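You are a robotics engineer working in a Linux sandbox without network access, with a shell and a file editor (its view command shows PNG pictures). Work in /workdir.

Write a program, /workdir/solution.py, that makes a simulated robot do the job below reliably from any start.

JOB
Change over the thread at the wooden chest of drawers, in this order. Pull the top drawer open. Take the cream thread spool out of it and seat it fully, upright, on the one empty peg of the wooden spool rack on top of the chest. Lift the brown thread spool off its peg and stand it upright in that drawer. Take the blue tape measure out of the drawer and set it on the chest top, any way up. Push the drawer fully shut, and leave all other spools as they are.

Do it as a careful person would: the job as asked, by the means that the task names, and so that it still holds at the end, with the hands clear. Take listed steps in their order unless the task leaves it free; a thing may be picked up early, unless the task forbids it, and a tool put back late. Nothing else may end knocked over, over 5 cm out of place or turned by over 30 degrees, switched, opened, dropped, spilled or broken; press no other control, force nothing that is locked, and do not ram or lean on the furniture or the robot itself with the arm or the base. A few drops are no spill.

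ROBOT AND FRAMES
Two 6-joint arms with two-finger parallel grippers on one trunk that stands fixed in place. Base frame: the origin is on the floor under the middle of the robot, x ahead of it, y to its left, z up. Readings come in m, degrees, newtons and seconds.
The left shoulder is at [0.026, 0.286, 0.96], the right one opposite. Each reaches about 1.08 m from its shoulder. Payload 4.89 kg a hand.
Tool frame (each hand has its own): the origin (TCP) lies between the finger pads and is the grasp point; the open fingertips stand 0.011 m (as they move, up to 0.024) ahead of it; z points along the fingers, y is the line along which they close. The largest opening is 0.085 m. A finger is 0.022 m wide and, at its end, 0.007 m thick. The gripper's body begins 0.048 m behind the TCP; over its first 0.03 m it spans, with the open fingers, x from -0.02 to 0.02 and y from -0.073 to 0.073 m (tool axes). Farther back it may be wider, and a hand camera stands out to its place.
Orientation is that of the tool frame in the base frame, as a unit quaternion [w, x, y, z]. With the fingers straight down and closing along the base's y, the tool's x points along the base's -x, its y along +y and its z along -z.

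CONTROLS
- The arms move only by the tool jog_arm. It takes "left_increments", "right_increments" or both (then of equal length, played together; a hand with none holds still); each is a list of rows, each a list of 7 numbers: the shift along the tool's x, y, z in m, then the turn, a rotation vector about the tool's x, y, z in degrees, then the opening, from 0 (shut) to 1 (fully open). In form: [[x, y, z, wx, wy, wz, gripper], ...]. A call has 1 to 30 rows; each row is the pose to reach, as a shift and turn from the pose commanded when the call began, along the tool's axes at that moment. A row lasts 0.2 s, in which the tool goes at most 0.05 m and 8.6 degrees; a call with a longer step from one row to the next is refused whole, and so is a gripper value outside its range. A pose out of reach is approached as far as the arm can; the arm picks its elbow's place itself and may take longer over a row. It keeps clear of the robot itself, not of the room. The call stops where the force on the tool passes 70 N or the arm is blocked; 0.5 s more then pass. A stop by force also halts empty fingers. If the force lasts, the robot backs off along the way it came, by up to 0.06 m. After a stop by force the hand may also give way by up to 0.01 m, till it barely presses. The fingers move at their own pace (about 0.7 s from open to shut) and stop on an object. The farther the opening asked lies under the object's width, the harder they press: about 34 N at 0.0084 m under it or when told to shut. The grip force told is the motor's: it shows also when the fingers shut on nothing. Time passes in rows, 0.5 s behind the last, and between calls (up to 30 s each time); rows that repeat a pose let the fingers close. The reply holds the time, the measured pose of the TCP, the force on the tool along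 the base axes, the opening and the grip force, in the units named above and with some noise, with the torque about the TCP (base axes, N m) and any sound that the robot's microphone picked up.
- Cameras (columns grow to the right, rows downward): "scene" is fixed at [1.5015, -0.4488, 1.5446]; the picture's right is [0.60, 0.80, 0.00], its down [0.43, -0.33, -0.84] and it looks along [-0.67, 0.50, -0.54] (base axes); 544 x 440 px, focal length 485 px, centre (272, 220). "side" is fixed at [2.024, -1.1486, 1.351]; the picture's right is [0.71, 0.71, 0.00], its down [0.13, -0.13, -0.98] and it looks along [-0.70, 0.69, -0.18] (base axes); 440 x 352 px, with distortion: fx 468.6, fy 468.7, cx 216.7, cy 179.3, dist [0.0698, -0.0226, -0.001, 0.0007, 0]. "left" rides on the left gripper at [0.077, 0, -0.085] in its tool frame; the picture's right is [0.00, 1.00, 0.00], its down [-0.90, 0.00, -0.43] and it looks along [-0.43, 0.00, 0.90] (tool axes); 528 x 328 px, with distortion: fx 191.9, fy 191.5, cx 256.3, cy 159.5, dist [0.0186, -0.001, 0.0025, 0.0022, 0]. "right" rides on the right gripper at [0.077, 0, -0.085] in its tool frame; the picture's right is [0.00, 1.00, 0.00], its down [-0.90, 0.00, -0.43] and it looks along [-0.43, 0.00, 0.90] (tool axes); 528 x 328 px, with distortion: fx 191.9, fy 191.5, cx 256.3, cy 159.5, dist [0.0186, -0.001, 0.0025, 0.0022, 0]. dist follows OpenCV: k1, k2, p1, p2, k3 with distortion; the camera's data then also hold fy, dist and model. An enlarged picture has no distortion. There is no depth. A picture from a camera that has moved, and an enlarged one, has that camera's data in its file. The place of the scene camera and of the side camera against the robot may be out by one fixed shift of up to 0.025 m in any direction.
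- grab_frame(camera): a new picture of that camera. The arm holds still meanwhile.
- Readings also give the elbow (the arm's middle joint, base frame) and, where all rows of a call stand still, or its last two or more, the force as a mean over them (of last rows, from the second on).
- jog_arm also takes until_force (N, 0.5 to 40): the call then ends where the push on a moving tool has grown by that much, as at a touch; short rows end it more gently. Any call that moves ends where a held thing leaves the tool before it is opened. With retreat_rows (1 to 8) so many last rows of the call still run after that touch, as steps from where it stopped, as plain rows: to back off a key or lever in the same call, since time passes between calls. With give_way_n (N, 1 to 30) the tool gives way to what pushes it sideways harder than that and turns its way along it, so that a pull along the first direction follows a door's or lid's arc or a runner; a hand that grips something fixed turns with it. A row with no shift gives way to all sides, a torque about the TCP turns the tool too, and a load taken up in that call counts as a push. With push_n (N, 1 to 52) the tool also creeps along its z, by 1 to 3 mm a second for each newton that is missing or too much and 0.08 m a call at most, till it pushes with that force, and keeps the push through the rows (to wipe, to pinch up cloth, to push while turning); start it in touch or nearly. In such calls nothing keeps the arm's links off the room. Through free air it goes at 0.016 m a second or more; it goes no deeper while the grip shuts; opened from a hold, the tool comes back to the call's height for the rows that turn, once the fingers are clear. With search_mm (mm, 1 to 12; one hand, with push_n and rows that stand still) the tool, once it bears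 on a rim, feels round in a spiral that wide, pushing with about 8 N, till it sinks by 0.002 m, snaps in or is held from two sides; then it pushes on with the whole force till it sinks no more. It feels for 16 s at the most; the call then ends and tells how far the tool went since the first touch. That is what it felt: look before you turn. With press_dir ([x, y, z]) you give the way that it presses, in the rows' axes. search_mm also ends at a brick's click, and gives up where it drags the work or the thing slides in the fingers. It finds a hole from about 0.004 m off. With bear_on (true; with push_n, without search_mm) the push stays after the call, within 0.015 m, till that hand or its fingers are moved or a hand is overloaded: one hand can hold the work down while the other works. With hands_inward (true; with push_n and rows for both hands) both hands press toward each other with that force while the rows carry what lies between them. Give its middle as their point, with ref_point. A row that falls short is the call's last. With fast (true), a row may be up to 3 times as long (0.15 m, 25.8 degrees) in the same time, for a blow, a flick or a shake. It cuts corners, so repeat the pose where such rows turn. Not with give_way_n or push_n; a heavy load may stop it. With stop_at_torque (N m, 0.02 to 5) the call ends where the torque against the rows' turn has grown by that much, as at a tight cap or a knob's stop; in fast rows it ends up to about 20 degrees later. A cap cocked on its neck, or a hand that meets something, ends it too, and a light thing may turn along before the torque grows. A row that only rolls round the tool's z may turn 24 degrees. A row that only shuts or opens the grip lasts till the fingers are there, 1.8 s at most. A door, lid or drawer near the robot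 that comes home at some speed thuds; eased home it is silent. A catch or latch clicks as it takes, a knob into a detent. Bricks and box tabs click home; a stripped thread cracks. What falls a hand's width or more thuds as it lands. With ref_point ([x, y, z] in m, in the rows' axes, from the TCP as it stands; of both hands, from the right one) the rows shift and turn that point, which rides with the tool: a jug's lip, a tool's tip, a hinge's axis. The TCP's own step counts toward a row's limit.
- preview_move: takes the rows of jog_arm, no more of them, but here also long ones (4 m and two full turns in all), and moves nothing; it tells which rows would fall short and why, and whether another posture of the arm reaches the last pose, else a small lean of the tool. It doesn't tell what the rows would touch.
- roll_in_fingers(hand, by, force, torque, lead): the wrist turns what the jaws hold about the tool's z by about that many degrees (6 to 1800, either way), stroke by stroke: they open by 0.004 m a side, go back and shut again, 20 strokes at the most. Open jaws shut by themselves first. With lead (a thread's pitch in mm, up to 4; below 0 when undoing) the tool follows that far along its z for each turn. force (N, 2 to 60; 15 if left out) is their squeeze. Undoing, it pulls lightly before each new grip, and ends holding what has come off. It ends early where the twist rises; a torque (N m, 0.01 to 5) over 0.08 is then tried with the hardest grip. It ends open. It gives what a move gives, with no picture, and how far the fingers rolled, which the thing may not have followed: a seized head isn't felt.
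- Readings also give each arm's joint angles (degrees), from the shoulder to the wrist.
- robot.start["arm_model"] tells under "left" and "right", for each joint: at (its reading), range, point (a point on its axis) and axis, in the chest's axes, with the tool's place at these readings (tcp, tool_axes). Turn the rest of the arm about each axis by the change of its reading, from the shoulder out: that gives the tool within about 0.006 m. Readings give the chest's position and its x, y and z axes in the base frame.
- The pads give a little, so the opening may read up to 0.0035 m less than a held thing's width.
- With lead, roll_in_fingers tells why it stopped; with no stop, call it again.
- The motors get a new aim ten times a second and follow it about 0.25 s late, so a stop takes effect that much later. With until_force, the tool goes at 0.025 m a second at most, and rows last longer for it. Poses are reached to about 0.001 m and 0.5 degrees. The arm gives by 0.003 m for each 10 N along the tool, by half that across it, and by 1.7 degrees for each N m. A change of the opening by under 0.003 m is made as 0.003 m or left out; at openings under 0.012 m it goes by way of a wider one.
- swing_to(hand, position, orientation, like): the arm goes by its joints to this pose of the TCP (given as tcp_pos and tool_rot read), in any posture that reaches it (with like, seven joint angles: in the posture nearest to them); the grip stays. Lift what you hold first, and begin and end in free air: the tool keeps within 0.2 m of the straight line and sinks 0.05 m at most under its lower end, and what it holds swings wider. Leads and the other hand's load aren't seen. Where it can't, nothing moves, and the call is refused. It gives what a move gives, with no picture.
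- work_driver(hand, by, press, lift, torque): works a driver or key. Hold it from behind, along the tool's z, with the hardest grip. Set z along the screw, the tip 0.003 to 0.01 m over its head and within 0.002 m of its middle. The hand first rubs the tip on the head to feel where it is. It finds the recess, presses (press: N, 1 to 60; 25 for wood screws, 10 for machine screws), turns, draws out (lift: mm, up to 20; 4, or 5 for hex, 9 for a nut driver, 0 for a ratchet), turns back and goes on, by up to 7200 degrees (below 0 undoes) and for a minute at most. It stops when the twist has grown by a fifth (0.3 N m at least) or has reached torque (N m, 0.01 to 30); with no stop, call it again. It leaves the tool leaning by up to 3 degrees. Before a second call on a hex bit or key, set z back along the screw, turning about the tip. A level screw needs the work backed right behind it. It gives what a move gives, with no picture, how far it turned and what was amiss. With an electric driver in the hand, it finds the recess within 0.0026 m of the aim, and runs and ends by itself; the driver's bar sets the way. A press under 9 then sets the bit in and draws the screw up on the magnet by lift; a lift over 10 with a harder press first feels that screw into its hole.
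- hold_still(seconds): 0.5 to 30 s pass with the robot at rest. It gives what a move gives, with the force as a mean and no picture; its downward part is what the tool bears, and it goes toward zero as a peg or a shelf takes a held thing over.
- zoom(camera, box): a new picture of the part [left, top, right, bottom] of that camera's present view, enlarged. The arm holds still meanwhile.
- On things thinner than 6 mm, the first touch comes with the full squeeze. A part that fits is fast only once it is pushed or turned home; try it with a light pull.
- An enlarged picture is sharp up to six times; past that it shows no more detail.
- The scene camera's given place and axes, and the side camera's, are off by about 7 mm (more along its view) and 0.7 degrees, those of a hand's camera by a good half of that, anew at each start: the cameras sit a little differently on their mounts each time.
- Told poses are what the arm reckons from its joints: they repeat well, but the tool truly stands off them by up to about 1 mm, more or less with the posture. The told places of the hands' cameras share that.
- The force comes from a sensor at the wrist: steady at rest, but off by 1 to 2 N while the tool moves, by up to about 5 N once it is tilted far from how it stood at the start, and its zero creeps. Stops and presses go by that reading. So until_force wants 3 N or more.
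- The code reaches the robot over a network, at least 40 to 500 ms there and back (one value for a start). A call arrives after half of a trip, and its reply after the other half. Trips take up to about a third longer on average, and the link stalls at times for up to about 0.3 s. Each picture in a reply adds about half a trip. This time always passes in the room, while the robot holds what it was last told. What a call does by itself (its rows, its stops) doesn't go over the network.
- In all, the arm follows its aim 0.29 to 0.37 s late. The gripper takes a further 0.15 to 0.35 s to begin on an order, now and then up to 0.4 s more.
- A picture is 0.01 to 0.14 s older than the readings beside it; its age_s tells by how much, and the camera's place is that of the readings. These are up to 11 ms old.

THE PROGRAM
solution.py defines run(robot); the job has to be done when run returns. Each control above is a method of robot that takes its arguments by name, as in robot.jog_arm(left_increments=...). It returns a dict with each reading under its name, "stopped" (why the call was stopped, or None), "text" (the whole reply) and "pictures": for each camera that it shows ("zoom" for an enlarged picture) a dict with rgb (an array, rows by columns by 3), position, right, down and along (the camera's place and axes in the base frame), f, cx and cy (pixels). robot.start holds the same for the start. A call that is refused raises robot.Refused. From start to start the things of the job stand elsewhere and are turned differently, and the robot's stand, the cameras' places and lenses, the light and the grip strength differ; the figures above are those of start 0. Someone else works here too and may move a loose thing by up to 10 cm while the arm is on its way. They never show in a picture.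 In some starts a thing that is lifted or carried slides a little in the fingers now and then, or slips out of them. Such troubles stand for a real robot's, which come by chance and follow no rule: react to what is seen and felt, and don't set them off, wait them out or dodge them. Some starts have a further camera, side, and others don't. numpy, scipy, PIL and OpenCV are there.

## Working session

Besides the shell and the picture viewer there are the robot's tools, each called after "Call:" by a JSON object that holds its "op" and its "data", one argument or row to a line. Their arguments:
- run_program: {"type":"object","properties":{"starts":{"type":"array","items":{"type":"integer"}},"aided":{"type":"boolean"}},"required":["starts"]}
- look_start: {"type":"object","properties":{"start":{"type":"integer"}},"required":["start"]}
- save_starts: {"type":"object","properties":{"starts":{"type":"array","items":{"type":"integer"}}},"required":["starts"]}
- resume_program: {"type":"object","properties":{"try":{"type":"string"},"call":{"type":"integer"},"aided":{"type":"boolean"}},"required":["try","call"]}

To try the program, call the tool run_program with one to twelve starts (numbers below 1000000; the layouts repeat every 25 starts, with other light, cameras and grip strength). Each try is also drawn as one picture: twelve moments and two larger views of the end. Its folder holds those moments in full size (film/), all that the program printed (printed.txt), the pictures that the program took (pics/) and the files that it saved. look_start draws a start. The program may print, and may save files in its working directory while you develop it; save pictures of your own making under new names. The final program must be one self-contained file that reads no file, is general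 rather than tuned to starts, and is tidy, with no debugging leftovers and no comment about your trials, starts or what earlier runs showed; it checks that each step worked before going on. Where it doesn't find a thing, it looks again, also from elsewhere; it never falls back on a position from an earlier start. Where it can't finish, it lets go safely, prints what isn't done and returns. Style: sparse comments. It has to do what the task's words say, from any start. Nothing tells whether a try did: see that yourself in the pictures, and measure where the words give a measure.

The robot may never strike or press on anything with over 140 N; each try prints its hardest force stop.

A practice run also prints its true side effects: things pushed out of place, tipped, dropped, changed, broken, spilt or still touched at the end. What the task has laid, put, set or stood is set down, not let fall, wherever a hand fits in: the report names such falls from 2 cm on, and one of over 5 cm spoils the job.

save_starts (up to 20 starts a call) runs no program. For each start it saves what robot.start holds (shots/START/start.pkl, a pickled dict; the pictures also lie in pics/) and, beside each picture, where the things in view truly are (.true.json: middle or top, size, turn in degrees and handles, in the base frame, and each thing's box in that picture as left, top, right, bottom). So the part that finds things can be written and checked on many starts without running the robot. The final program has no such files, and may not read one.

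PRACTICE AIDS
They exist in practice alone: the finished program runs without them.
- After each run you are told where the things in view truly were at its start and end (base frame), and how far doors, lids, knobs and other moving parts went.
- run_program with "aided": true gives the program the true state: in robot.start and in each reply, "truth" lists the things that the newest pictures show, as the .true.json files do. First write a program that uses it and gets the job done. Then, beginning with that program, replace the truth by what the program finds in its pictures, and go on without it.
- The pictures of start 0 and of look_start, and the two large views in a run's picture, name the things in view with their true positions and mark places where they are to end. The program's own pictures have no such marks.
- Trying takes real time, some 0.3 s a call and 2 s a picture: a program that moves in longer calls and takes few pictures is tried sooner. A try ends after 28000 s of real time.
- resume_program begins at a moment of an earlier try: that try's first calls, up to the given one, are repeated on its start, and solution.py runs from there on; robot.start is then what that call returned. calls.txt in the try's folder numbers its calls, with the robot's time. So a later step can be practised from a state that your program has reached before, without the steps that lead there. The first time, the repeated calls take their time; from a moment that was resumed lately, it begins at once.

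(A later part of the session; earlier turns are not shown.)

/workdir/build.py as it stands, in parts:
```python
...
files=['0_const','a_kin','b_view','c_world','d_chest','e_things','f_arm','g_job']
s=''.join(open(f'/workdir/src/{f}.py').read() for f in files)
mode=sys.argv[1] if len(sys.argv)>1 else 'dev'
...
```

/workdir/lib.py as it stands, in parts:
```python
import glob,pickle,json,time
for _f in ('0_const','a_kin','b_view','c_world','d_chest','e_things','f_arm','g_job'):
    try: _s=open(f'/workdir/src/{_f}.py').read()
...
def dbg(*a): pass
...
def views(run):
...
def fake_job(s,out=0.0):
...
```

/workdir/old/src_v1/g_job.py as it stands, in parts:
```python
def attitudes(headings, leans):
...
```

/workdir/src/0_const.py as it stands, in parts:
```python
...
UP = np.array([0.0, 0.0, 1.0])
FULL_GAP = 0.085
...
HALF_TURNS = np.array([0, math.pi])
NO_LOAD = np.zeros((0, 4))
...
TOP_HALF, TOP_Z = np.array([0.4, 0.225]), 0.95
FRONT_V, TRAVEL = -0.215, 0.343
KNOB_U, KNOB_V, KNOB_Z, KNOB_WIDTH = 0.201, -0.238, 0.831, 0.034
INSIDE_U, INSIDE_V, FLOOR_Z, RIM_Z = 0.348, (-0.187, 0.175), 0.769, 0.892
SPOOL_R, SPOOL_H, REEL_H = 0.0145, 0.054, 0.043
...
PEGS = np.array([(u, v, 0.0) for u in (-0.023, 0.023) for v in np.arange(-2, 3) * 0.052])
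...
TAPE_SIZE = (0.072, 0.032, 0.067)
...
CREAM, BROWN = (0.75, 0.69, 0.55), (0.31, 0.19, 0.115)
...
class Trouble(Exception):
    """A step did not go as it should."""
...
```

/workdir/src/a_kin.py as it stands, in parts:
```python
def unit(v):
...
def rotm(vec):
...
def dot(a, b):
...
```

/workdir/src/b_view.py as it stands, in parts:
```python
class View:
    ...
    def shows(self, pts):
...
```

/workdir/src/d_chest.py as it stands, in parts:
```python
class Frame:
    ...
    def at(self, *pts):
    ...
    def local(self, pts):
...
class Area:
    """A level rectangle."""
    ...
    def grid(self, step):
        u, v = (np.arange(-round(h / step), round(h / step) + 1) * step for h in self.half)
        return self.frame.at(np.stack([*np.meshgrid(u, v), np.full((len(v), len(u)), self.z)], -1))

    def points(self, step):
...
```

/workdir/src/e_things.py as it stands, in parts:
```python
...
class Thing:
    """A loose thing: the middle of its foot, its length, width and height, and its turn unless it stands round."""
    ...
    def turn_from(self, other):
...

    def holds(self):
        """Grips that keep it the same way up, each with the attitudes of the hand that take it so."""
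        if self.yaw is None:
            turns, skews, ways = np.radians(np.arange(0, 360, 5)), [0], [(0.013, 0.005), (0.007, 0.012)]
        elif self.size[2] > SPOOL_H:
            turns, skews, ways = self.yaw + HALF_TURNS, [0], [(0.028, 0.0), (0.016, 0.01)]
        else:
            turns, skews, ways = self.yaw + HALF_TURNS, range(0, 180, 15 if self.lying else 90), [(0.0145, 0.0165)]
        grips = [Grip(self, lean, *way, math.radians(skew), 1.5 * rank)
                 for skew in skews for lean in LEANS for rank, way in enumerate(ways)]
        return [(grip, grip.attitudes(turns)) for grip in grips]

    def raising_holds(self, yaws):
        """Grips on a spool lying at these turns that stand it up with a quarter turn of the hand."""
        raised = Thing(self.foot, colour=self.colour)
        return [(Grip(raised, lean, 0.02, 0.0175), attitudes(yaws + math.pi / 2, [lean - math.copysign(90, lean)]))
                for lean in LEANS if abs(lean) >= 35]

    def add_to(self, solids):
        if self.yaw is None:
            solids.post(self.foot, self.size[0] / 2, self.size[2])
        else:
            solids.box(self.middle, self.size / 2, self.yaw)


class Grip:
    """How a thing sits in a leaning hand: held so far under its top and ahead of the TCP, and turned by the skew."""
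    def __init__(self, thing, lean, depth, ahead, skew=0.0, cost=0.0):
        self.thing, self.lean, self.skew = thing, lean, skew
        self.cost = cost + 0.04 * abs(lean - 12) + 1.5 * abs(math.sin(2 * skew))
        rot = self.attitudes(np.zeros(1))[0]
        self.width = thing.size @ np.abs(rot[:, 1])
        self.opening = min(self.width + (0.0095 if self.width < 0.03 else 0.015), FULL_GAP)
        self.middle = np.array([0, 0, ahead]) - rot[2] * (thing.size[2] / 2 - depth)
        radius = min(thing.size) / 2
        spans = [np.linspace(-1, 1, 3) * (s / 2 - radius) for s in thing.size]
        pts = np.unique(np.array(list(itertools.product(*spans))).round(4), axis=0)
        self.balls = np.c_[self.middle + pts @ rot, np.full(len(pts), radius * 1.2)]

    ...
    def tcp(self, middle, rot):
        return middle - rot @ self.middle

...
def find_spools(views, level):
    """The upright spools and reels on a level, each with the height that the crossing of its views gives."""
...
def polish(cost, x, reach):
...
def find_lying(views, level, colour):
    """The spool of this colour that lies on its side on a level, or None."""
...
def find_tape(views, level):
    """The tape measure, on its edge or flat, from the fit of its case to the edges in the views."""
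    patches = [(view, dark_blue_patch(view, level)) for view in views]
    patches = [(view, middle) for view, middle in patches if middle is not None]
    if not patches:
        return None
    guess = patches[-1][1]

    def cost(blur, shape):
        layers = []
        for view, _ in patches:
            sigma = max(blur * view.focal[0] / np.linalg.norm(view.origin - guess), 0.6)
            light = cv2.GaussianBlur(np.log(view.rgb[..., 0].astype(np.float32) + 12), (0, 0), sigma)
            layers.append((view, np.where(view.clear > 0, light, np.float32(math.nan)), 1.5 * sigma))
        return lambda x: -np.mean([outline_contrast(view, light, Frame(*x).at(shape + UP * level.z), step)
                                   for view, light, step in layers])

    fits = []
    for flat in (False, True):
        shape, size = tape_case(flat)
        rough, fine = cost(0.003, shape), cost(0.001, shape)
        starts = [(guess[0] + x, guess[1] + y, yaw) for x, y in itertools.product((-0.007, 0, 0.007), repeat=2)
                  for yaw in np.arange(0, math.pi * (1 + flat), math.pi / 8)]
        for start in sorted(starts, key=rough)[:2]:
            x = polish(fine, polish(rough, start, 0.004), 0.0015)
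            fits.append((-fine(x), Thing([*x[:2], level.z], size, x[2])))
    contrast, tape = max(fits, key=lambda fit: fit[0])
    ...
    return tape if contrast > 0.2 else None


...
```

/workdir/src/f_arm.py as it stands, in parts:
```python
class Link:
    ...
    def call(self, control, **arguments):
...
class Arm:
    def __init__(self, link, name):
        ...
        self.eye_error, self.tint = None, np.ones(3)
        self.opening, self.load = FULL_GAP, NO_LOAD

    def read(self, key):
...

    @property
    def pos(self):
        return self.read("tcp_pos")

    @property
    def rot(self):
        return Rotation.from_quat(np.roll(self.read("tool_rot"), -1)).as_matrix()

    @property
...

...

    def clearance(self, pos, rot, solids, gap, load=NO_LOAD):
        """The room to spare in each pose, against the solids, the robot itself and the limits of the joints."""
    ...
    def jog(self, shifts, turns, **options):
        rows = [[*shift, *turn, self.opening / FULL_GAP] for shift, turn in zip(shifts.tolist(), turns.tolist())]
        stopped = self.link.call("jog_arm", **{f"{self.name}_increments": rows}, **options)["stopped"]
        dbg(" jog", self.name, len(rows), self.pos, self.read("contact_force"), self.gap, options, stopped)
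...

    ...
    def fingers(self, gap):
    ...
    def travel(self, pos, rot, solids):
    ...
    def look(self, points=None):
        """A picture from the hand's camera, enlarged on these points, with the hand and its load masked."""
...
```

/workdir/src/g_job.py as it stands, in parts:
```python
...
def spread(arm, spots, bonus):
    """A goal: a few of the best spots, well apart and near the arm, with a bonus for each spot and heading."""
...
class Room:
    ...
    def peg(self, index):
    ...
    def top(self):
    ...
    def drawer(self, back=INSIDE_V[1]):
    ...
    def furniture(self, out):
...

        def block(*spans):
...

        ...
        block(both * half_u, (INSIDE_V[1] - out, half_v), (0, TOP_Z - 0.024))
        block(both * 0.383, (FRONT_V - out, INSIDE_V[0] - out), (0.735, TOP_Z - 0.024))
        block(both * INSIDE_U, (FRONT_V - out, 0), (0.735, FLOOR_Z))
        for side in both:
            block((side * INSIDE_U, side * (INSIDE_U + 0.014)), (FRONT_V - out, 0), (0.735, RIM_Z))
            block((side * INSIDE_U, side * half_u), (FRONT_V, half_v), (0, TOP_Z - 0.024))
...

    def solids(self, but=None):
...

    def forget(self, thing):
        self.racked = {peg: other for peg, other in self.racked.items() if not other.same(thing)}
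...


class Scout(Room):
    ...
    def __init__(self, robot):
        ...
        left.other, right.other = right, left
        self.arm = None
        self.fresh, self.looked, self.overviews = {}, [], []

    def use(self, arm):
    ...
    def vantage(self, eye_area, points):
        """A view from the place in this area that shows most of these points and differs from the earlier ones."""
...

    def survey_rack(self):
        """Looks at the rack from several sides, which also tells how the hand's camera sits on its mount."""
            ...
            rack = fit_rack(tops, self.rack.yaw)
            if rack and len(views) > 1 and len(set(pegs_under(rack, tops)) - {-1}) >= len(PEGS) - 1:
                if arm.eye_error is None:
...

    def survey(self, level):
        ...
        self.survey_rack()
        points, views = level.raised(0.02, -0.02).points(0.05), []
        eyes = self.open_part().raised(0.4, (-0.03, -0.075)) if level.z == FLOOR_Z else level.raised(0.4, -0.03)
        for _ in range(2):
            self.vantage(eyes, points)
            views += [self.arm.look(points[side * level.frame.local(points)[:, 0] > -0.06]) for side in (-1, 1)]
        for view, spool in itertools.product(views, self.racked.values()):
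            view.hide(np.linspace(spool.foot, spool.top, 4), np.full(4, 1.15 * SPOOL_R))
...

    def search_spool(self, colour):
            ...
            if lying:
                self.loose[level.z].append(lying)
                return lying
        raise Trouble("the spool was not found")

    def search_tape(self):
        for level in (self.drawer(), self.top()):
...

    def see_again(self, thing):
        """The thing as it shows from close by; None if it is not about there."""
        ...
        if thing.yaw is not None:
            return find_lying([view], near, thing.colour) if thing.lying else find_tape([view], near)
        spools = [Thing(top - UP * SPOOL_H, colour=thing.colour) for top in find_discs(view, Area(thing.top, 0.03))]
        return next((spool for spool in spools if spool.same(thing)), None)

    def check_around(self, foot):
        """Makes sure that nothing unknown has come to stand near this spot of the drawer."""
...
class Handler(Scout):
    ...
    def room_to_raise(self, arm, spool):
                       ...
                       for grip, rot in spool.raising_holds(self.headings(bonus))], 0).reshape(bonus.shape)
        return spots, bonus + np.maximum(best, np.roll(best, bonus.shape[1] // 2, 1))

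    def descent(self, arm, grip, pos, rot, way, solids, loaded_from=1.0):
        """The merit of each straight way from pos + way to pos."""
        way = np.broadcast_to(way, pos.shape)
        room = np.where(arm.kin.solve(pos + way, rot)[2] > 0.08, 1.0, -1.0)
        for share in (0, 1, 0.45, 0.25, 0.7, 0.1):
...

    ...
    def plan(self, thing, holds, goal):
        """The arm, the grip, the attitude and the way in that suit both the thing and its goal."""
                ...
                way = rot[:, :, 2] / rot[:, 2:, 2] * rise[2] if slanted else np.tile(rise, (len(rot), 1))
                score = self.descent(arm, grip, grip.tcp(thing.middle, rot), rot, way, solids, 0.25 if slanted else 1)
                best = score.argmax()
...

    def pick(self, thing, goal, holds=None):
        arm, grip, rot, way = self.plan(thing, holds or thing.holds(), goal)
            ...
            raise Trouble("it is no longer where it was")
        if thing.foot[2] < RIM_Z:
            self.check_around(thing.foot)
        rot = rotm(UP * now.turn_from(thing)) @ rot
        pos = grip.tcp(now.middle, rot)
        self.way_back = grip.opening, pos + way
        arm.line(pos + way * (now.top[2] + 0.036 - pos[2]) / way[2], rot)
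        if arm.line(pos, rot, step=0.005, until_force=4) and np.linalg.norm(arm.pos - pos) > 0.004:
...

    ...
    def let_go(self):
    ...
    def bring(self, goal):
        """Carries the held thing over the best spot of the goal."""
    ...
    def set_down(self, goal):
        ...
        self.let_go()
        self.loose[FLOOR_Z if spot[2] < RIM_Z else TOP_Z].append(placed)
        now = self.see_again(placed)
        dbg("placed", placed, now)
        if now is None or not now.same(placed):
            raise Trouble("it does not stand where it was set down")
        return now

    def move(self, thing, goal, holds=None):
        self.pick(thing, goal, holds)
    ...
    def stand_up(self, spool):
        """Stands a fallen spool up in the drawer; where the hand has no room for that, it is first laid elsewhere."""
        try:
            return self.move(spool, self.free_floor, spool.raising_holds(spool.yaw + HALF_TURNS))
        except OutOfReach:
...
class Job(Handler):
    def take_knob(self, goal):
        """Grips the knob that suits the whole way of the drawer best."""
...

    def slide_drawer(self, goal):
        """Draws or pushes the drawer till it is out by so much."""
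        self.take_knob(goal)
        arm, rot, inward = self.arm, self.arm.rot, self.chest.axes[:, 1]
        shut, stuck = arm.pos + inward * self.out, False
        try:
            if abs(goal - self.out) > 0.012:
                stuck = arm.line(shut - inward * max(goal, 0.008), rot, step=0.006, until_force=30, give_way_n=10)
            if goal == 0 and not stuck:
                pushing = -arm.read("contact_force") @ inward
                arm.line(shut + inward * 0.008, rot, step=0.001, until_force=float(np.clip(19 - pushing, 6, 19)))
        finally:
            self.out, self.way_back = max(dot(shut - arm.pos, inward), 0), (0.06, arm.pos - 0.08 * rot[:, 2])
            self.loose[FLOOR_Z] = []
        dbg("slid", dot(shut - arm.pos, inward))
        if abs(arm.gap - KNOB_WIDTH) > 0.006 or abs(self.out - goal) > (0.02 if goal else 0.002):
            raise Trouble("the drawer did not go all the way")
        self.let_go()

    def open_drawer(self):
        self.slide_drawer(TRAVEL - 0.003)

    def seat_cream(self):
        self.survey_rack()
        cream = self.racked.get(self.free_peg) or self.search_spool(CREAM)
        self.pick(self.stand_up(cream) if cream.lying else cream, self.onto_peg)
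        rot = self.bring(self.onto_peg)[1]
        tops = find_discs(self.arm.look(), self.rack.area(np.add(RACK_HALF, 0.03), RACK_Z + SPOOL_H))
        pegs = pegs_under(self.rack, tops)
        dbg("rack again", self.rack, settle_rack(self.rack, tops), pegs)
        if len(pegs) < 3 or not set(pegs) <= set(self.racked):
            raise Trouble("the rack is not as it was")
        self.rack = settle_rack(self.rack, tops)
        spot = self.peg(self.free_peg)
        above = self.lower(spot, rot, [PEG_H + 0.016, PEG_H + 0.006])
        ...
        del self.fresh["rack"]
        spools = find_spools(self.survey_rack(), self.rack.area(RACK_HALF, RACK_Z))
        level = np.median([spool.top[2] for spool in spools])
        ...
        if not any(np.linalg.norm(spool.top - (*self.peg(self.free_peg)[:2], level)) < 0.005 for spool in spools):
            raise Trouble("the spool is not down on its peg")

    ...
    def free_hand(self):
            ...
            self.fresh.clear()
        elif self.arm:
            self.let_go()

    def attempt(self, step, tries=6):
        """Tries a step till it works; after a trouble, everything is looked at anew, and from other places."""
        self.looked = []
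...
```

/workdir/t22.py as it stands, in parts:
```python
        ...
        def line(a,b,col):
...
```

View /workdir/v/a.png

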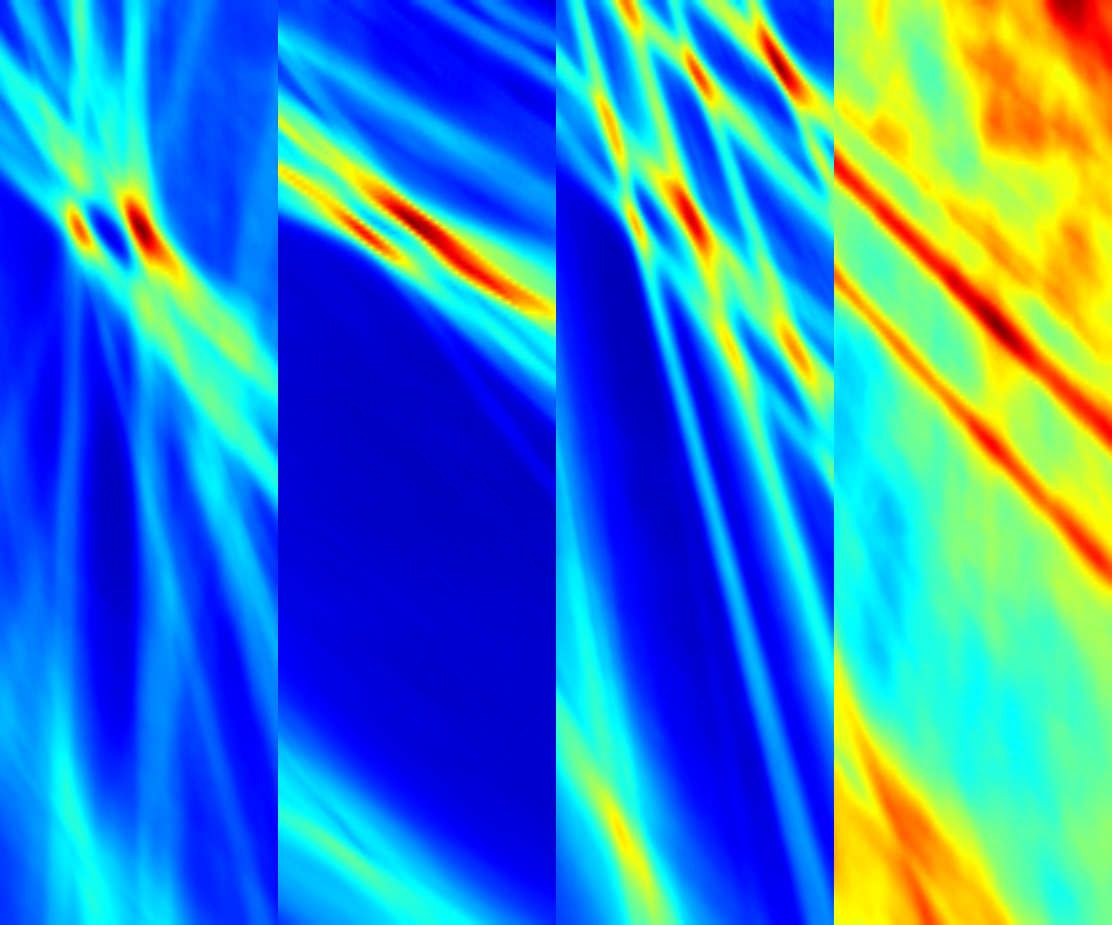

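```bash
cd /workdir && cp -r src old/src_v2 && python3 - <<'E'
import re
def sub(f,a,b,n=1):
    p=f'src/{f}.py'; s=open(p).read(); assert s.count(a)>=1,(f,a); assert n!=1 or s.count(a)==1,(f,a,s.count(a)); open(p,'w').write(s.replace(a,b))
sub('0_const','FRONT_V, TRAVEL = -0.215, 0.343','FRONT_V, TRAVEL, WALL = -0.214, 0.343, 0.012')
sub('0_const','0.348, (-0.187, 0.175), 0.769, 0.892','0.3435, (-0.183, 0.171), 0.769, 0.894')
sub('c_world','''        u, v = (np.arange(-round(h / step), round(h / step) + 1) * step for h in self.half)
''','''        counts = np.ceil(self.half / step - 0.01)
        u, v = (np.clip(np.arange(-n, n + 1) * step, -h, h) for n, h in zip(counts, self.half))
''')
# things
sub('e_things','''    def holds(self):
        """Grips that keep it the same way up, each with the attitudes of the hand that take it so."""
        if self.yaw is None:
            turns, skews, ways = np.radians(np.arange(0, 360, 5)), [0], [(0.013, 0.005), (0.007, 0.012)]
        elif self.size[2] > SPOOL_H:
            turns, skews, ways = self.yaw + HALF_TURNS, [0], [(0.028, 0.0), (0.016, 0.01)]
        else:
            turns, skews, ways = self.yaw + HALF_TURNS, range(0, 180, 15 if self.lying else 90), [(0.0145, 0.0165)]
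        grips = [Grip(self, lean, *way, math.radians(skew), 1.5 * rank)
                 for skew in skews for lean in LEANS for rank, way in enumerate(ways)]
        return [(grip, grip.attitudes(turns)) for grip in grips]

    def raising_holds(self, yaws):
        """Grips on a spool lying at these turns that stand it up with a quarter turn of the hand."""
        raised = Thing(self.foot, colour=self.colour)
        return [(Grip(raised, lean, 0.02, 0.0175), attitudes(yaws + math.pi / 2, [lean - math.copysign(90, lean)]))
                for lean in LEANS if abs(lean) >= 35]
''','''    def turned(self, turn):
        return Thing(self.foot, self.size, self.yaw + turn, self.colour)

    def holds(self):
        """Grips that keep it the same way up, each with the attitudes of the hand that take it so."""
        if self.yaw is None:
            turns, ways = np.radians(np.arange(0, 360, 5)), [(0.013, 0.005, 0, 0), (0.007, 0.012, 0, 1.5)]
        elif self.lying:
            turns, ways = np.array([self.yaw]), [(0.0145, 0.0165, skew, 0) for skew in range(0, 360, 15)]
        elif self.size[2] < SPOOL_H:
            turns, ways = self.yaw + HALF_TURNS, [(0.0145, 0.0165, skew, 0) for skew in (0, 90)]
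        else:
            turns, ways = self.yaw + HALF_TURNS, [(0.028, 0, 0, 0), (0.033, 0.004, 90, 0)]
            ways += [(0.018, ahead, skew, 130 * ahead) for ahead in (0.008, 0.018) for skew in (0, -15, 15)]
        grips = [Grip(self, lean, *way) for way in ways for lean in LEANS[::1 if self.yaw is None else 2]]
        return [(grip, grip.attitudes(turns)) for grip in grips]

    def raising_holds(self, yaws=None):
        """Grips on a spool lying at these turns that stand it up with a quarter turn of the hand."""
        raised, yaws = Thing(self.foot, colour=self.colour), np.array([self.yaw]) if yaws is None else yaws
        return [(Grip(raised, way * lean, 0.02, 0.0175), attitudes(yaws + way * math.pi / 2, [way * (lean - 90)]))
                for lean in range(35, 70, 5) for way in (1, -1) if way * lean in LEANS]
''')
sub('e_things','''        self.thing, self.lean, self.skew = thing, lean, skew
        self.cost = cost + 0.04 * abs(lean - 12) + 1.5 * abs(math.sin(2 * skew))
        rot = self.attitudes(np.zeros(1))[0]
        self.width = thing.size @ np.abs(rot[:, 1])
''','''        self.thing, self.lean, self.skew = thing, lean, math.radians(skew)
        rot = self.attitudes(np.zeros(1))[0]
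        self.width = thing.size @ np.abs(rot[:, 1])
        if abs(skew) < 45 and min(thing.size) > 2 * SPOOL_R:
            self.width = thing.size[1] + 0.022 * abs(math.sin(self.skew))
        self.cost = cost + 0.04 * abs(lean - 12) + 1.5 * abs(math.sin(2 * self.skew)) + 60 * self.width
''')
sub('e_things','''    guess = patches[-1][1]
''','''    guess = np.median([middle for _, middle in patches], 0)
''')
sub('e_things','''for x, y in itertools.product((-0.007, 0, 0.007), repeat=2)
                  for yaw in np.arange(0, math.pi * (1 + flat), math.pi / 8)]
        for start in sorted(starts, key=rough)[:2]:''','''for x, y in itertools.product(np.arange(-3, 4) * 0.007, repeat=2)
                  for yaw in np.arange(0, math.pi * (1 + flat), math.pi / (4 if flat else 10))]
        for start in sorted(starts, key=rough)[:4]:''')
# room
sub('g_job','''        block(both * 0.383, (FRONT_V - out, INSIDE_V[0] - out), (0.735, TOP_Z - 0.024))
''','''        block(both * 0.383, (FRONT_V - out, INSIDE_V[0] - WALL - out), (0.735, TOP_Z - 0.024))
        block(both * INSIDE_U, (FRONT_V - out, INSIDE_V[0] - out), (0.735, RIM_Z))
''')
sub('g_job','(INSIDE_U + 0.014)','(INSIDE_U + WALL)')
sub('g_job','''    def forget(self, thing):''','''    def note(self, thing):
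        self.loose[FLOOR_Z if thing.foot[2] < RIM_Z else TOP_Z].append(thing)

    def forget(self, thing):''')
sub('g_job','''    def survey_rack(self):''','''    def survey_rack(self, spools=len(PEGS) - 1):''')
sub('g_job','''>= len(PEGS) - 1:''','''>= spools:''')
sub('g_job','''        points, views = level.raised(0.02, -0.02).points(0.05), []
''','''        points, views = np.concatenate([level.raised(rise, -0.01).points(0.06) for rise in (0, 0.065)]), []
''')
sub('g_job','''        for _ in range(2):
            self.vantage(eyes, points)
            views += [self.arm.look(points[side * level.frame.local(points)[:, 0] > -0.06]) for side in (-1, 1)]
''','''        hidden = points
        while len(views) < (8 if len(hidden) > 0.04 * len(points) else 4):
            self.vantage(eyes, np.r_[points, np.repeat(hidden, 4, 0)])
            views += [self.arm.look(points[side * level.frame.local(points)[:, 0] > -0.07]) for side in (-1, 1)]
            hidden = points[~np.any([view.shows(points) for view in views], 0)]
            dbg("hidden", len(hidden), len(points))
''')
sub('g_job','''                self.loose[level.z].append(lying)
                return lying
''','''                lying = self.as_it_fell(lying)
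                self.note(lying)
                return lying
''')
sub('g_job','''    def search_tape(self):''','''    def as_it_fell(self, spool):
        """A spool's ends look alike; its top is taken to be the end away from where it was lost."""
        top_way = np.array([-math.sin(spool.yaw), math.cos(spool.yaw), 0])
        dbg("fell", self.lost_at, spool)
        return spool.turned(math.pi * (dot(spool.foot - self.lost_at, top_way) < 0))

    def search_tape(self):''')
sub('g_job','''        self.arm = None
        self.fresh''','''        self.arm, self.lost_at = None, np.zeros(3)
        self.fresh''')
sub('g_job','''            return find_lying([view], near, thing.colour) if thing.lying else find_tape([view], near)
''','''            now = find_lying([view], near, thing.colour) if thing.lying else find_tape([view], near)
            return now and now.turned(math.pi * (math.cos(now.yaw - thing.yaw) < 0))
''')
sub('g_job','''        return spots, bonus + np.maximum(best, np.roll(best, bonus.shape[1] // 2, 1))''','''        return spots, bonus + best''')
sub('g_job','''way, solids, loaded_from=1.0):
        """The merit of each straight way from pos + way to pos."""
        way = np.broadcast_to(way, pos.shape)
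''','''way, solids):
        """The merit of each straight way from pos + way to pos."""
        way = np.broadcast_to(way, pos.shape)
        loaded_from = 0.25 if way[:, :2].any() else 1
''')
sub('g_job',''', way, solids, 0.25 if slanted else 1)''',''', way, solids)''')
s=open('src/g_job.py').read()
a=s.index('    def pick(self'); b=s.index('        if thing.foot[2] < RIM_Z:\n            self.check_around(thing.foot)')
s=s[:a]+'''    def approach(self, thing, goal, holds):
        """Brings a hand over the thing, and plans anew where the close view of it does not suit the plan."""
        for _ in range(3):
            arm, grip, rot, way = self.plan(thing, holds(thing), goal)
            self.use(arm)
            self.survey_rack()
            arm.fingers(grip.opening)
            arm.travel(grip.tcp(thing.middle, rot) + way, rot, self.solids())
            now = self.see_again(thing)
            dbg("again", thing, now)
            if now is None:
                break
            rots = np.array([rot, rotm(UP * now.turn_from(thing)) @ rot])
            planned, left = self.descent(arm, grip, grip.tcp([thing.middle, now.middle], rots), rots, way,
                                         self.solids(thing))
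            if now.yaw is not None:
                self.forget(thing)
                self.note(now)
            if np.linalg.norm(now.top - thing.top) < 0.007 and abs(now.turn_from(thing)) < 0.25 and left > planned - 3:
                return now, grip, rots[1], way
            thing = now
        raise Trouble("it is no longer where it was")

    def pick(self, thing, goal, holds=Thing.holds):
        thing, grip, rot, way = self.approach(thing, goal, holds)
        arm, pos = self.arm, grip.tcp(thing.middle, rot)
'''+s[b:]
open('src/g_job.py','w').write(s)
sub('g_job','''        rot = rotm(UP * now.turn_from(thing)) @ rot
        pos = grip.tcp(now.middle, rot)
''','')
sub('g_job','(now.top[2] + 0.036','(thing.top[2] + 0.036')
sub('g_job','''        self.loose[FLOOR_Z if spot[2] < RIM_Z else TOP_Z].append(placed)
''','')
sub('g_job','''            raise Trouble("it does not stand where it was set down")
''','''            raise Trouble("it does not stand where it was set down")
        self.note(now)
''')
sub('g_job','''    def move(self, thing, goal, holds=None):''','''    def move(self, thing, goal, holds=Thing.holds):''')
sub('g_job','spool.raising_holds(spool.yaw + HALF_TURNS)','Thing.raising_holds',2)
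s=open('src/g_job.py').read()
a=s.index('    def slide_drawer'); b=s.index('        rot = self.bring(self.onto_peg)[1]')
s=s[:a]+'''    def slide_drawer(self, goal):
        """Draws the drawer out or pushes it in, and eases it against its stop."""
        self.take_knob(goal)
        arm, rot, outward = self.arm, self.arm.rot, -self.chest.axes[:, 1]
        shut, way = arm.pos - outward * self.out, outward if goal else -outward
        end, stuck = shut + outward * goal, False
        try:
            if abs(goal - self.out) > 0.012:
                stuck = arm.line(end - way * 0.008, rot, step=0.006, until_force=30, give_way_n=10)
            if not stuck:
                drag = -arm.read("contact_force") @ way
                arm.line(end + way * 0.01, rot, step=0.001, until_force=float(np.clip(19 - drag, 6, 19)))
        finally:
            self.out = float(np.clip(dot(arm.pos - shut, outward), 0, TRAVEL))
            self.way_back, self.loose[FLOOR_Z] = (0.06, arm.pos - 0.08 * rot[:, 2]), []
        dbg("slid", dot(arm.pos - shut, outward))
        if abs(arm.gap - KNOB_WIDTH) > 0.006 or abs(self.out - goal) > (0.005 if goal else 0.001):
            raise Trouble("the drawer did not go all the way")
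        self.let_go()

    def open_drawer(self):
        self.slide_drawer(TRAVEL)

    def seated(self):
        spool = self.racked.get(self.free_peg)
        return spool is not None and np.linalg.norm(spool.foot - self.peg(self.free_peg)) < 0.004

    def seat_cream(self):
        self.survey_rack()
        if self.seated():
            return
        cream = self.search_spool(CREAM)
        self.pick(self.stand_up(cream) if cream.lying else cream, self.onto_peg)
'''+s[b:]
a=s.index('        spools = find_spools(self.survey_rack(), self.rack.area'); b=s.index('            raise Trouble("the spool is not down on its peg")')
s=s[:a]+'''        self.survey_rack(len(PEGS))
        dbg("seated", self.racked[self.free_peg].foot - self.peg(self.free_peg))
        if not self.seated():
'''+s[b:]
open('src/g_job.py','w').write(s)
sub('g_job','''        if len(pegs) < 3 or not set(pegs) <= set(self.racked):''','''        if np.sum(pegs >= 0) < max(3, len(pegs) - 1) or self.free_peg in pegs:''')
sub('g_job','''        elif self.arm:
            self.let_go()
''','''        elif self.arm:
            if self.held:
                self.lost_at = self.arm.pos - self.arm.drift
            self.let_go()
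''')
sub('f_arm','''        self.opening, self.load = FULL_GAP, NO_LOAD
''','''        self.opening, self.load, self.start = FULL_GAP, NO_LOAD, self.pos
''')
sub('f_arm','''    @property
    def joints(self):''','''    @property
    def drift(self):
        """The last hand's breadth of its latest move."""
        way = self.pos - self.start
        return unit(way) * min(np.linalg.norm(way), 0.12)

    @property
    def joints(self):''')
sub('f_arm','''        stopped = self.link.call("jog_arm"''','''        self.start = self.pos
        stopped = self.link.call("jog_arm"''')
sub('e_things','''        return middle - rot @ self.middle''','''        return np.asarray(middle) - rot @ self.middle''')
E
python3 build.py dev && cat > t24.py <<'E'
from lib import *
import lib
lib.dbg=lambda *a: print('   ',[round(float(x),2) for x in a[1]])
A=views('012_start6'); B=views('012_start7')
def go(V,ks,lev,tr):
    t=time.time(); T=find_tape([V[k] for k in ks],lev)
    print(ks,T and ((T.foot[:2]-tr[:2]).round(4),T.size[2],round((math.degrees(T.yaw)-tr[2]+90)%180-90,1)),round(time.time()-t,1))
ja=fake_job(6,.3354); jb=fake_job(7,.3356); ta=np.array([.829,.437,149]); tb=np.array([.713,.554,77])
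for ks in ((30,31,33,34),(6,7,9,10),(55,56,58,59)): go(A,ks,ja.drawer(),ta)
go(A,(35,),Area([.83,.44,FLOOR_Z],.06),ta)
for k in (29,39,48): go(B,(k,),Area([.715,.55,FLOOR_Z],.06),tb)
for ks in ((34,35,37,38),(43,44,46,47),(53,54,56,57),(61,62,64,65)): go(B,ks,jb.drawer(),tb)
E
python3 t24.py
```

```text
1591 lines
    [0.24, 0.24, 0.31, 0.31]
(30, 31, 33, 34) (array([0.0028, 0.0036]), np.float64(0.032), np.float64(-74.7)) 0.5
    [0.33, 0.32, 0.25, 0.25]
(6, 7, 9, 10) (array([-0.0005,  0.0012]), np.float64(0.067), np.float64(-0.2)) 1.0
    [0.35, 0.35, 0.23, 0.18]
(55, 56, 58, 59) (array([0.0001, 0.0016]), np.float64(0.067), np.float64(1.1)) 1.0
    [0.47, 0.47, 0.35, 0.35]
(35,) (array([-0.0019, -0.001 ]), np.float64(0.067), np.float64(-0.4)) 0.5
    [0.39, 0.17, 0.23, 0.3]
(29,) (array([ 0.0011, -0.0003]), np.float64(0.067), np.float64(0.1)) 0.5
    [0.21, 0.17, 0.16, 0.13]
(39,) (array([-0.0032,  0.0159]), np.float64(0.067), np.float64(-32.4)) 0.5
    [0.39, 0.39, 0.22, 0.22]
(48,) (array([ 0.0008, -0.0004]), np.float64(0.067), np.float64(-0.0)) 0.4
    [0.25, 0.16, 0.15, 0.15]
(34, 35, 37, 38) (array([ 0.0029, -0.0042]), np.float64(0.067), np.float64(-7.2)) 0.7
    [0.18, 0.24, 0.14, 0.13]
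(43, 44, 46, 47) (array([-0.0015, -0.0025]), np.float64(0.067), np.float64(2.1)) 0.9
    [0.26, 0.24, 0.19, 0.19]
(53, 54, 56, 57) (array([ 0.0021, -0.0065]), np.float64(0.067), np.float64(-12.2)) 1.1
    [0.15, 0.02, 0.15, 0.15]
(61, 62, 64, 65) None 0.9Traceback (most recent call last):
  File "<stdin>", line 6, in <module>
  File "<stdin>", line 3, in sub
AssertionError: ('c_world', '        u, v = (np.arange(-round(h / step), round(h / step) + 1) * step for h in self.half)\n')
```

```bash
cd /workdir && cat > ed.py <<'E'
import glob
def _find(a):
    fs=[p for p in sorted(glob.glob('/workdir/src/*.py')) if a in open(p).read() and 'z_debug' not in p]
    assert len(fs)==1,(fs,a); return fs[0]
def sub(a,b,n=1):
    p=_find(a); s=open(p).read(); assert s.count(a)==n,(a,s.count(a)); open(p,'w').write(s.replace(a,b))
def between(a,b,new):
    p=_find(a); s=open(p).read(); assert s.count(a)==1,a; i=s.index(a); j=s.index(b,i); open(p,'w').write(s[:i]+new+s[j:])
E
python3 - <<'E'
from ed import *
sub('''        u, v = (np.arange(-round(h / step), round(h / step) + 1) * step for h in self.half)
''','''        counts = np.ceil(self.half / step - 0.01)
        u, v = (np.clip(np.arange(-n, n + 1) * step, -h, h) for n, h in zip(counts, self.half))
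''')
between('    def holds(self):','    def add_to(','''    def turned(self, turn):
        return Thing(self.foot, self.size, self.yaw + turn, self.colour)

    def holds(self):
        """Grips that keep it the same way up, each with the attitudes of the hand that take it so."""
        if self.yaw is None:
            turns, ways = np.radians(np.arange(0, 360, 5)), [(0.013, 0.005, 0, 0), (0.007, 0.012, 0, 1.5)]
        elif self.lying:
            turns, ways = np.array([self.yaw]), [(0.0145, 0.0165, skew, 0) for skew in range(0, 360, 15)]
        elif self.size[2] < SPOOL_H:
            turns, ways = self.yaw + HALF_TURNS, [(0.0145, 0.0165, skew, 0) for skew in (0, 90)]
        else:
            turns, ways = self.yaw + HALF_TURNS, [(0.028, 0, 0, 0), (0.033, 0.004, 90, 0)]
            ways += [(0.018, ahead, skew, 130 * ahead) for ahead in (0.008, 0.018) for skew in (0, -15, 15)]
        grips = [Grip(self, lean, *way) for way in ways for lean in LEANS[::1 if self.yaw is None else 2]]
        return [(grip, grip.attitudes(turns)) for grip in grips]

    def raising_holds(self, yaws=None):
        """Grips on a spool lying at these turns that stand it up with a quarter turn of the hand."""
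        raised, yaws = Thing(self.foot, colour=self.colour), np.array([self.yaw]) if yaws is None else yaws
        return [(Grip(raised, way * lean, 0.02, 0.0175), attitudes(yaws + way * math.pi / 2, [way * (lean - 90)]))
                for lean in range(35, 70, 5) for way in (1, -1) if way * lean in LEANS]

''')
sub('''        self.thing, self.lean, self.skew = thing, lean, skew
        self.cost = cost + 0.04 * abs(lean - 12) + 1.5 * abs(math.sin(2 * skew))
        rot = self.attitudes(np.zeros(1))[0]
        self.width = thing.size @ np.abs(rot[:, 1])
''','''        self.thing, self.lean, self.skew = thing, lean, math.radians(skew)
        rot = self.attitudes(np.zeros(1))[0]
        self.width = thing.size @ np.abs(rot[:, 1])
        if abs(skew) < 45 and min(thing.size) > 2 * SPOOL_R:
            self.width = thing.size[1] + 0.022 * abs(math.sin(self.skew))
        self.cost = cost + 0.04 * abs(lean - 12) + 1.5 * abs(math.sin(2 * self.skew)) + 60 * self.width
''')
sub('''    guess = patches[-1][1]
''','''    guess = np.median([middle for _, middle in patches], 0)
''')
sub('''for x, y in itertools.product((-0.007, 0, 0.007), repeat=2)
                  for yaw in np.arange(0, math.pi * (1 + flat), math.pi / 8)]
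        for start in sorted(starts, key=rough)[:2]:''','''for x, y in itertools.product(np.arange(-3, 4) * 0.007, repeat=2)
                  for yaw in np.arange(0, math.pi * (1 + flat), math.pi / (4 if flat else 10))]
        for start in sorted(starts, key=rough)[:4]:''')
sub('''        block(both * 0.383, (FRONT_V - out, INSIDE_V[0] - out), (0.735, TOP_Z - 0.024))
''','''        block(both * 0.383, (FRONT_V - out, INSIDE_V[0] - WALL - out), (0.735, TOP_Z - 0.024))
        block(both * INSIDE_U, (FRONT_V - out, INSIDE_V[0] - out), (0.735, RIM_Z))
''')
sub('(INSIDE_U + 0.014)','(INSIDE_U + WALL)')
sub('''    def forget(self, thing):''','''    def note(self, thing):
        self.loose[FLOOR_Z if thing.foot[2] < RIM_Z else TOP_Z].append(thing)

    def forget(self, thing):''')
sub('''    def survey_rack(self):''','''    def survey_rack(self, spools=len(PEGS) - 1):''')
sub('''>= len(PEGS) - 1:''','''>= spools:''')
sub('''        points, views = level.raised(0.02, -0.02).points(0.05), []
''','''        points, views = np.concatenate([level.raised(rise, -0.01).points(0.06) for rise in (0, 0.065)]), []
''')
sub('''        for _ in range(2):
            self.vantage(eyes, points)
            views += [self.arm.look(points[side * level.frame.local(points)[:, 0] > -0.06]) for side in (-1, 1)]
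''','''        hidden = points
        while len(views) < (8 if len(hidden) > 0.04 * len(points) else 4):
            self.vantage(eyes, np.r_[points, np.repeat(hidden, 4, 0)])
            views += [self.arm.look(points[side * level.frame.local(points)[:, 0] > -0.07]) for side in (-1, 1)]
            hidden = points[~np.any([view.shows(points) for view in views], 0)]
            dbg("hidden", len(hidden), len(points))
''')
sub('''                self.loose[level.z].append(lying)
                return lying
''','''                lying = self.as_it_fell(lying)
                self.note(lying)
                return lying
''')
sub('''    def search_tape(self):''','''    def as_it_fell(self, spool):
        """A spool's ends look alike; its top is taken to be the end away from where it was lost."""
        top_way = np.array([-math.sin(spool.yaw), math.cos(spool.yaw), 0])
        dbg("fell", self.lost_at, spool)
        return spool.turned(math.pi * (dot(spool.foot - self.lost_at, top_way) < 0))

    def search_tape(self):''')
sub('''        self.arm = None
        self.fresh''','''        self.arm, self.lost_at = None, np.zeros(3)
        self.fresh''')
sub('''            return find_lying([view], near, thing.colour) if thing.lying else find_tape([view], near)
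''','''            now = find_lying([view], near, thing.colour) if thing.lying else find_tape([view], near)
            return now and now.turned(math.pi * (math.cos(now.yaw - thing.yaw) < 0))
''')
sub('''        return spots, bonus + np.maximum(best, np.roll(best, bonus.shape[1] // 2, 1))''','''        return spots, bonus + best''')
sub('''way, solids, loaded_from=1.0):
        """The merit of each straight way from pos + way to pos."""
        way = np.broadcast_to(way, pos.shape)
''','''way, solids):
        """The merit of each straight way from pos + way to pos."""
        way = np.broadcast_to(way, pos.shape)
        loaded_from = 0.25 if way[:, :2].any() else 1
''')
sub(''', way, solids, 0.25 if slanted else 1)''',''', way, solids)''')
between('    def pick(self','        if thing.foot[2] < RIM_Z:\n            self.check_around(thing.foot)','''    def approach(self, thing, goal, holds):
        """Brings a hand over the thing, and plans anew where the close view of it does not suit the plan."""
        for _ in range(3):
            arm, grip, rot, way = self.plan(thing, holds(thing), goal)
            self.use(arm)
            self.survey_rack()
            arm.fingers(grip.opening)
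            arm.travel(grip.tcp(thing.middle, rot) + way, rot, self.solids())
            now = self.see_again(thing)
            dbg("again", thing, now)
            if now is None:
                break
            rots = np.array([rot, rotm(UP * now.turn_from(thing)) @ rot])
            planned, left = self.descent(arm, grip, grip.tcp([thing.middle, now.middle], rots), rots, way,
                                         self.solids(thing))
            if now.yaw is not None:
                self.forget(thing)
                self.note(now)
            if np.linalg.norm(now.top - thing.top) < 0.007 and abs(now.turn_from(thing)) < 0.25 and left > planned - 3:
                return now, grip, rots[1], way
            thing = now
        raise Trouble("it is no longer where it was")

    def pick(self, thing, goal, holds=Thing.holds):
        thing, grip, rot, way = self.approach(thing, goal, holds)
        arm, pos = self.arm, grip.tcp(thing.middle, rot)
''')
sub('''        rot = rotm(UP * now.turn_from(thing)) @ rot
        pos = grip.tcp(now.middle, rot)
''','')
sub('(now.top[2] + 0.036','(thing.top[2] + 0.036')
sub('''        self.loose[FLOOR_Z if spot[2] < RIM_Z else TOP_Z].append(placed)
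''','')
sub('''            raise Trouble("it does not stand where it was set down")
''','''            raise Trouble("it does not stand where it was set down")
        self.note(now)
''')
sub('''    def move(self, thing, goal, holds=None):''','''    def move(self, thing, goal, holds=Thing.holds):''')
sub('spool.raising_holds(spool.yaw + HALF_TURNS)','Thing.raising_holds',2)
between('    def slide_drawer','        rot = self.bring(self.onto_peg)[1]','''    def slide_drawer(self, goal):
        """Draws the drawer out or pushes it in, and eases it against its stop."""
        self.take_knob(goal)
        arm, rot, outward = self.arm, self.arm.rot, -self.chest.axes[:, 1]
        shut, way = arm.pos - outward * self.out, outward if goal else -outward
        end, stuck = shut + outward * goal, False
        try:
            if abs(goal - self.out) > 0.012:
                stuck = arm.line(end - way * 0.008, rot, step=0.006, until_force=30, give_way_n=10)
            if not stuck:
                drag = -arm.read("contact_force") @ way
                arm.line(end + way * 0.01, rot, step=0.001, until_force=float(np.clip(19 - drag, 6, 19)))
        finally:
            self.out = float(np.clip(dot(arm.pos - shut, outward), 0, TRAVEL))
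            self.way_back, self.loose[FLOOR_Z] = (0.06, arm.pos - 0.08 * rot[:, 2]), []
        dbg("slid", dot(arm.pos - shut, outward))
        if abs(arm.gap - KNOB_WIDTH) > 0.006 or abs(self.out - goal) > (0.005 if goal else 0.001):
            raise Trouble("the drawer did not go all the way")
        self.let_go()

    def open_drawer(self):
        self.slide_drawer(TRAVEL)

    def seated(self):
        spool = self.racked.get(self.free_peg)
        return spool is not None and np.linalg.norm(spool.foot - self.peg(self.free_peg)) < 0.004

    def seat_cream(self):
        self.survey_rack()
        if self.seated():
            return
        cream = self.search_spool(CREAM)
        self.pick(self.stand_up(cream) if cream.lying else cream, self.onto_peg)
''')
between('        spools = find_spools(self.survey_rack(), self.rack.area','            raise Trouble("the spool is not down on its peg")','''        self.survey_rack(len(PEGS))
        dbg("seated", self.racked[self.free_peg].foot - self.peg(self.free_peg))
        if not self.seated():
''')
sub('''        if len(pegs) < 3 or not set(pegs) <= set(self.racked):''','''        if np.sum(pegs >= 0) < max(3, len(pegs) - 1) or self.free_peg in pegs:''')
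sub('''        elif self.arm:
            self.let_go()
''','''        elif self.arm:
            if self.held:
                self.lost_at = self.arm.pos - self.arm.drift
            self.let_go()
''')
sub('''        self.opening, self.load = FULL_GAP, NO_LOAD
''','''        self.opening, self.load, self.start = FULL_GAP, NO_LOAD, self.pos
''')
sub('''    @property
    def joints(self):''','''    @property
    def drift(self):
        """The last hand's breadth of its latest move."""
        way = self.pos - self.start
        return unit(way) * min(np.linalg.norm(way), 0.12)

    @property
    def joints(self):''')
sub('''        stopped = self.link.call("jog_arm"''','''        self.start = self.pos
        stopped = self.link.call("jog_arm"''')
sub('''        return middle - rot @ self.middle''','''        return np.asarray(middle) - rot @ self.middle''')
E
python3 build.py dev && python3 t24.py | sed 's/np.float64//g'
```

```text
1644 lines
    [0.34, 0.34, 0.34, 0.24, 0.31, 0.33, 0.31, 0.3]
(30, 31, 33, 34) (array([-0.0015, -0.0021]), (0.067), (-3.0)) 1.3
    [0.33, 0.32, 0.33, 0.33, 0.25, 0.22, 0.25, 0.19]
(6, 7, 9, 10) (array([-0.0005,  0.0012]), (0.067), (-0.4)) 2.3
    [0.35, 0.35, 0.35, 0.35, 0.23, 0.18, 0.17, 0.15]
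(55, 56, 58, 59) (array([0.0001, 0.0015]), (0.067), (0.9)) 2.4
    [0.47, 0.47, 0.47, 0.47, 0.35, 0.31, 0.26, 0.3]
(35,) (array([-0.0019, -0.001 ]), (0.067), (-0.4)) 1.3
    [0.39, 0.17, 0.22, 0.22, 0.23, 0.21, 0.3, 0.19]
(29,) (array([ 0.001 , -0.0003]), (0.067), (0.1)) 1.3
    [0.38, 0.21, 0.21, 0.38, 0.3, 0.21, 0.22, 0.21]
(39,) (array([ 0.0008, -0.0006]), (0.067), (-0.5)) 1.3
    [0.39, 0.39, 0.17, 0.22, 0.22, 0.3, 0.22, 0.22]
(48,) (array([ 0.0008, -0.0004]), (0.067), (-0.0)) 1.3
    [0.26, 0.26, 0.25, 0.25, 0.14, 0.13, 0.14, 0.14]
(34, 35, 37, 38) (array([-0.0015, -0.0034]), (0.067), (3.1)) 2.5
    [0.24, 0.24, 0.17, 0.24, 0.17, 0.16, 0.14, 0.17]
(43, 44, 46, 47) (array([-0.0015, -0.0025]), (0.067), (2.0)) 2.4
    [0.3, 0.24, 0.24, 0.26, 0.21, 0.2, 0.16, 0.19]
(53, 54, 56, 57) (array([0.001 , 0.0003]), (0.067), (1.8)) 2.0
    [0.29, 0.25, 0.29, 0.29, 0.15, 0.15, 0.15, 0.15]
(61, 62, 64, 65) (array([-0.0015, -0.004 ]), (0.067), (3.2)) 1.9
```

```bash
cd /workdir && python3 - <<'E'
from ed import *
between('''        starts = [(guess[0] + x''','''            x = polish(fine, polish''','''        places = guess[:2] + np.array(list(itertools.product(np.arange(-3, 4) * 0.007, repeat=2)))
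        starts = [min(((*place, yaw) for place in places), key=rough)
                  for yaw in np.arange(0, math.pi * (1 + flat), math.pi / (4 if flat else 12))]
        for start in sorted(starts, key=rough)[:5]:
''')
E
python3 t24.py | sed 's/np.float64//g' | grep -v "^(" ; cat > t25.py <<'E'
from lib import *
import lib,sys
s=int(sys.argv[1])
j=fake_job(s,TRAVEL)
for a in j.arms: a.eye_error=np.zeros(6)
j.racked[0]=Thing(j.peg(0)); del j.racked[9]
base=[Thing(j.chest.at(u,-.398,FLOOR_Z),(.029,.029,.043)) for u in np.arange(-2,3)*.1]
rng=np.random.default_rng(s)
spots=j.chest.at(np.array([(u,v,TOP_Z) for u in (-.15,-.1,0,.1) for v in (-.17,-.15)]))
goal=lambda arm,t: spread(arm,spots,np.zeros(len(spots)))
R=[]
lib.dbg=lambda *a: R.append(a[1]) if a[0]=='plan' else None
for u,v in ((-.297,-.487),(-.297,-.33),(-.297,-.27),(-.15,-.487),(-.15,-.27),(0.05,-.487),(.15,-.3)):
  res=[]
  t=time.time()
  for yaw in range(0,180,15):
    sp=Thing(j.chest.at(u,v,FLOOR_Z),TAPE_SIZE,math.radians(yaw)+j.chest.yaw)
    j.loose[FLOOR_Z]=base+[sp]
    try:
        arm,grip,rot,way=j.plan(sp,sp.holds(),goal)
        pos=grip.tcp(sp.middle,rot); room=min(arm.clearance(pos+way*k,rot,j.solids(sp),grip.opening)[0] for k in np.linspace(0,1,20))
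        res.append(f"{room*1000:.0f}/{math.degrees(grip.skew):.0f}"+('s' if way[:2].any() else ''))
    except OutOfReach: res.append('--')
  print(s,u,v,' '.join(f'{r:7s}' for r in res),f"{(time.time()-t)/12:.1f}s")
E
(python3 t25.py 1 > v/o1.txt &  python3 t25.py 19 > v/o2.txt; wait); cat v/o1.txt v/o2.txt
```

```text
    [0.34, 0.34, 0.24, 0.24, 0.34, 0.31, 0.33, 0.31, 0.3, 0.31]
    [0.33, 0.33, 0.33, 0.19, 0.33, 0.25, 0.22, 0.19, 0.22, 0.25]
    [0.35, 0.35, 0.35, 0.16, 0.35, 0.23, 0.18, 0.17, 0.15, 0.23]
    [0.47, 0.47, 0.23, 0.47, 0.22, 0.35, 0.31, 0.26, 0.27, 0.28]
    [0.39, 0.17, 0.13, 0.17, 0.22, 0.23, 0.21, 0.3, 0.19, 0.22]
    [0.38, 0.21, 0.21, 0.38, 0.15, 0.3, 0.21, 0.21, 0.23, 0.18]
    [0.39, 0.17, 0.17, 0.13, 0.39, 0.22, 0.3, 0.22, 0.19, 0.24]
    [0.26, 0.25, 0.16, 0.26, 0.26, 0.14, 0.13, 0.12, 0.14, 0.15]
    [0.24, 0.24, 0.18, 0.19, 0.24, 0.17, 0.16, 0.14, 0.15, 0.12]
    [0.24, 0.3, 0.3, 0.24, 0.19, 0.21, 0.2, 0.16, 0.19, 0.19]
    [0.29, 0.29, 0.29, 0.29, 0.11, 0.15, 0.15, 0.13, 0.09, 0.11]
1 -0.297 -0.487 --      --      9/15    11/0    8/0     6/-15   --      --      --      --      --      --      3.1s
1 -0.297 -0.33 17/0    17/0    13/0    17/-15  10/90   13/90   21/90   21/90   9/90    17/15   13/0    17/0    3.9s
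1 -0.297 -0.27 --      --      --      --      --      --      --      3/15    7/15    9/0     7/-15   1/-15   2.9s
1 -0.15 -0.487 21/90   14/90   9/15    9/15    10/0    16/0    17/0    16/0    10/0    9/-15   9/-15   13/90   3.6s
1 -0.15 -0.27 18/90   16/90   10/15   12/0    16/0    17/0    19/0    17/0    16/0    16/-15  9/90    16/90   3.4s
1 0.05 -0.487 22/90   14/90   7/15    9/15    10/0    16/0    17/0    16/0    10/0    9/-15   9/-15   14/90   3.8s
1 0.15 -0.3 18/15   16/0    25/0    32/0    33/0    33/0    33/0    18/0    18/-15  19/90   21/90   21/90   4.1s
19 -0.297 -0.487 --      4/15    9/15    11/0    8/0     6/-15   --      --      --      --      --      --      4.7s
19 -0.297 -0.33 17/0    17/0    19/0    17/-15  11/90   22/90   22/90   21/90   11/15   17/15   19/0    17/0    5.5s
19 -0.297 -0.27 --      --      --      2/90    11/90s  --      --      6/15    8/0     12/0    10/-15  10/-15  4.7s
19 -0.15 -0.487 22/90   13/90   7/15    9/15    10/0    6/0     17/0    6/0     10/0    9/-15   7/-15   13/90   3.5s
19 -0.15 -0.27 18/90   16/90   10/90   16/15   16/0    17/0    19/0    21/0    11/0    12/0    10/-15  16/90   3.6s
19 0.05 -0.487 --      --      4/90    --      --      --      --      9/15    10/0    9/-15   7/-15   --      1.9s
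19 0.15 -0.3 --      --      --      --      --      --      --      --      --      --      --      --      1.4s
```

```bash
cd /workdir && python3 build.py dev
```

```text
1645 lines
```

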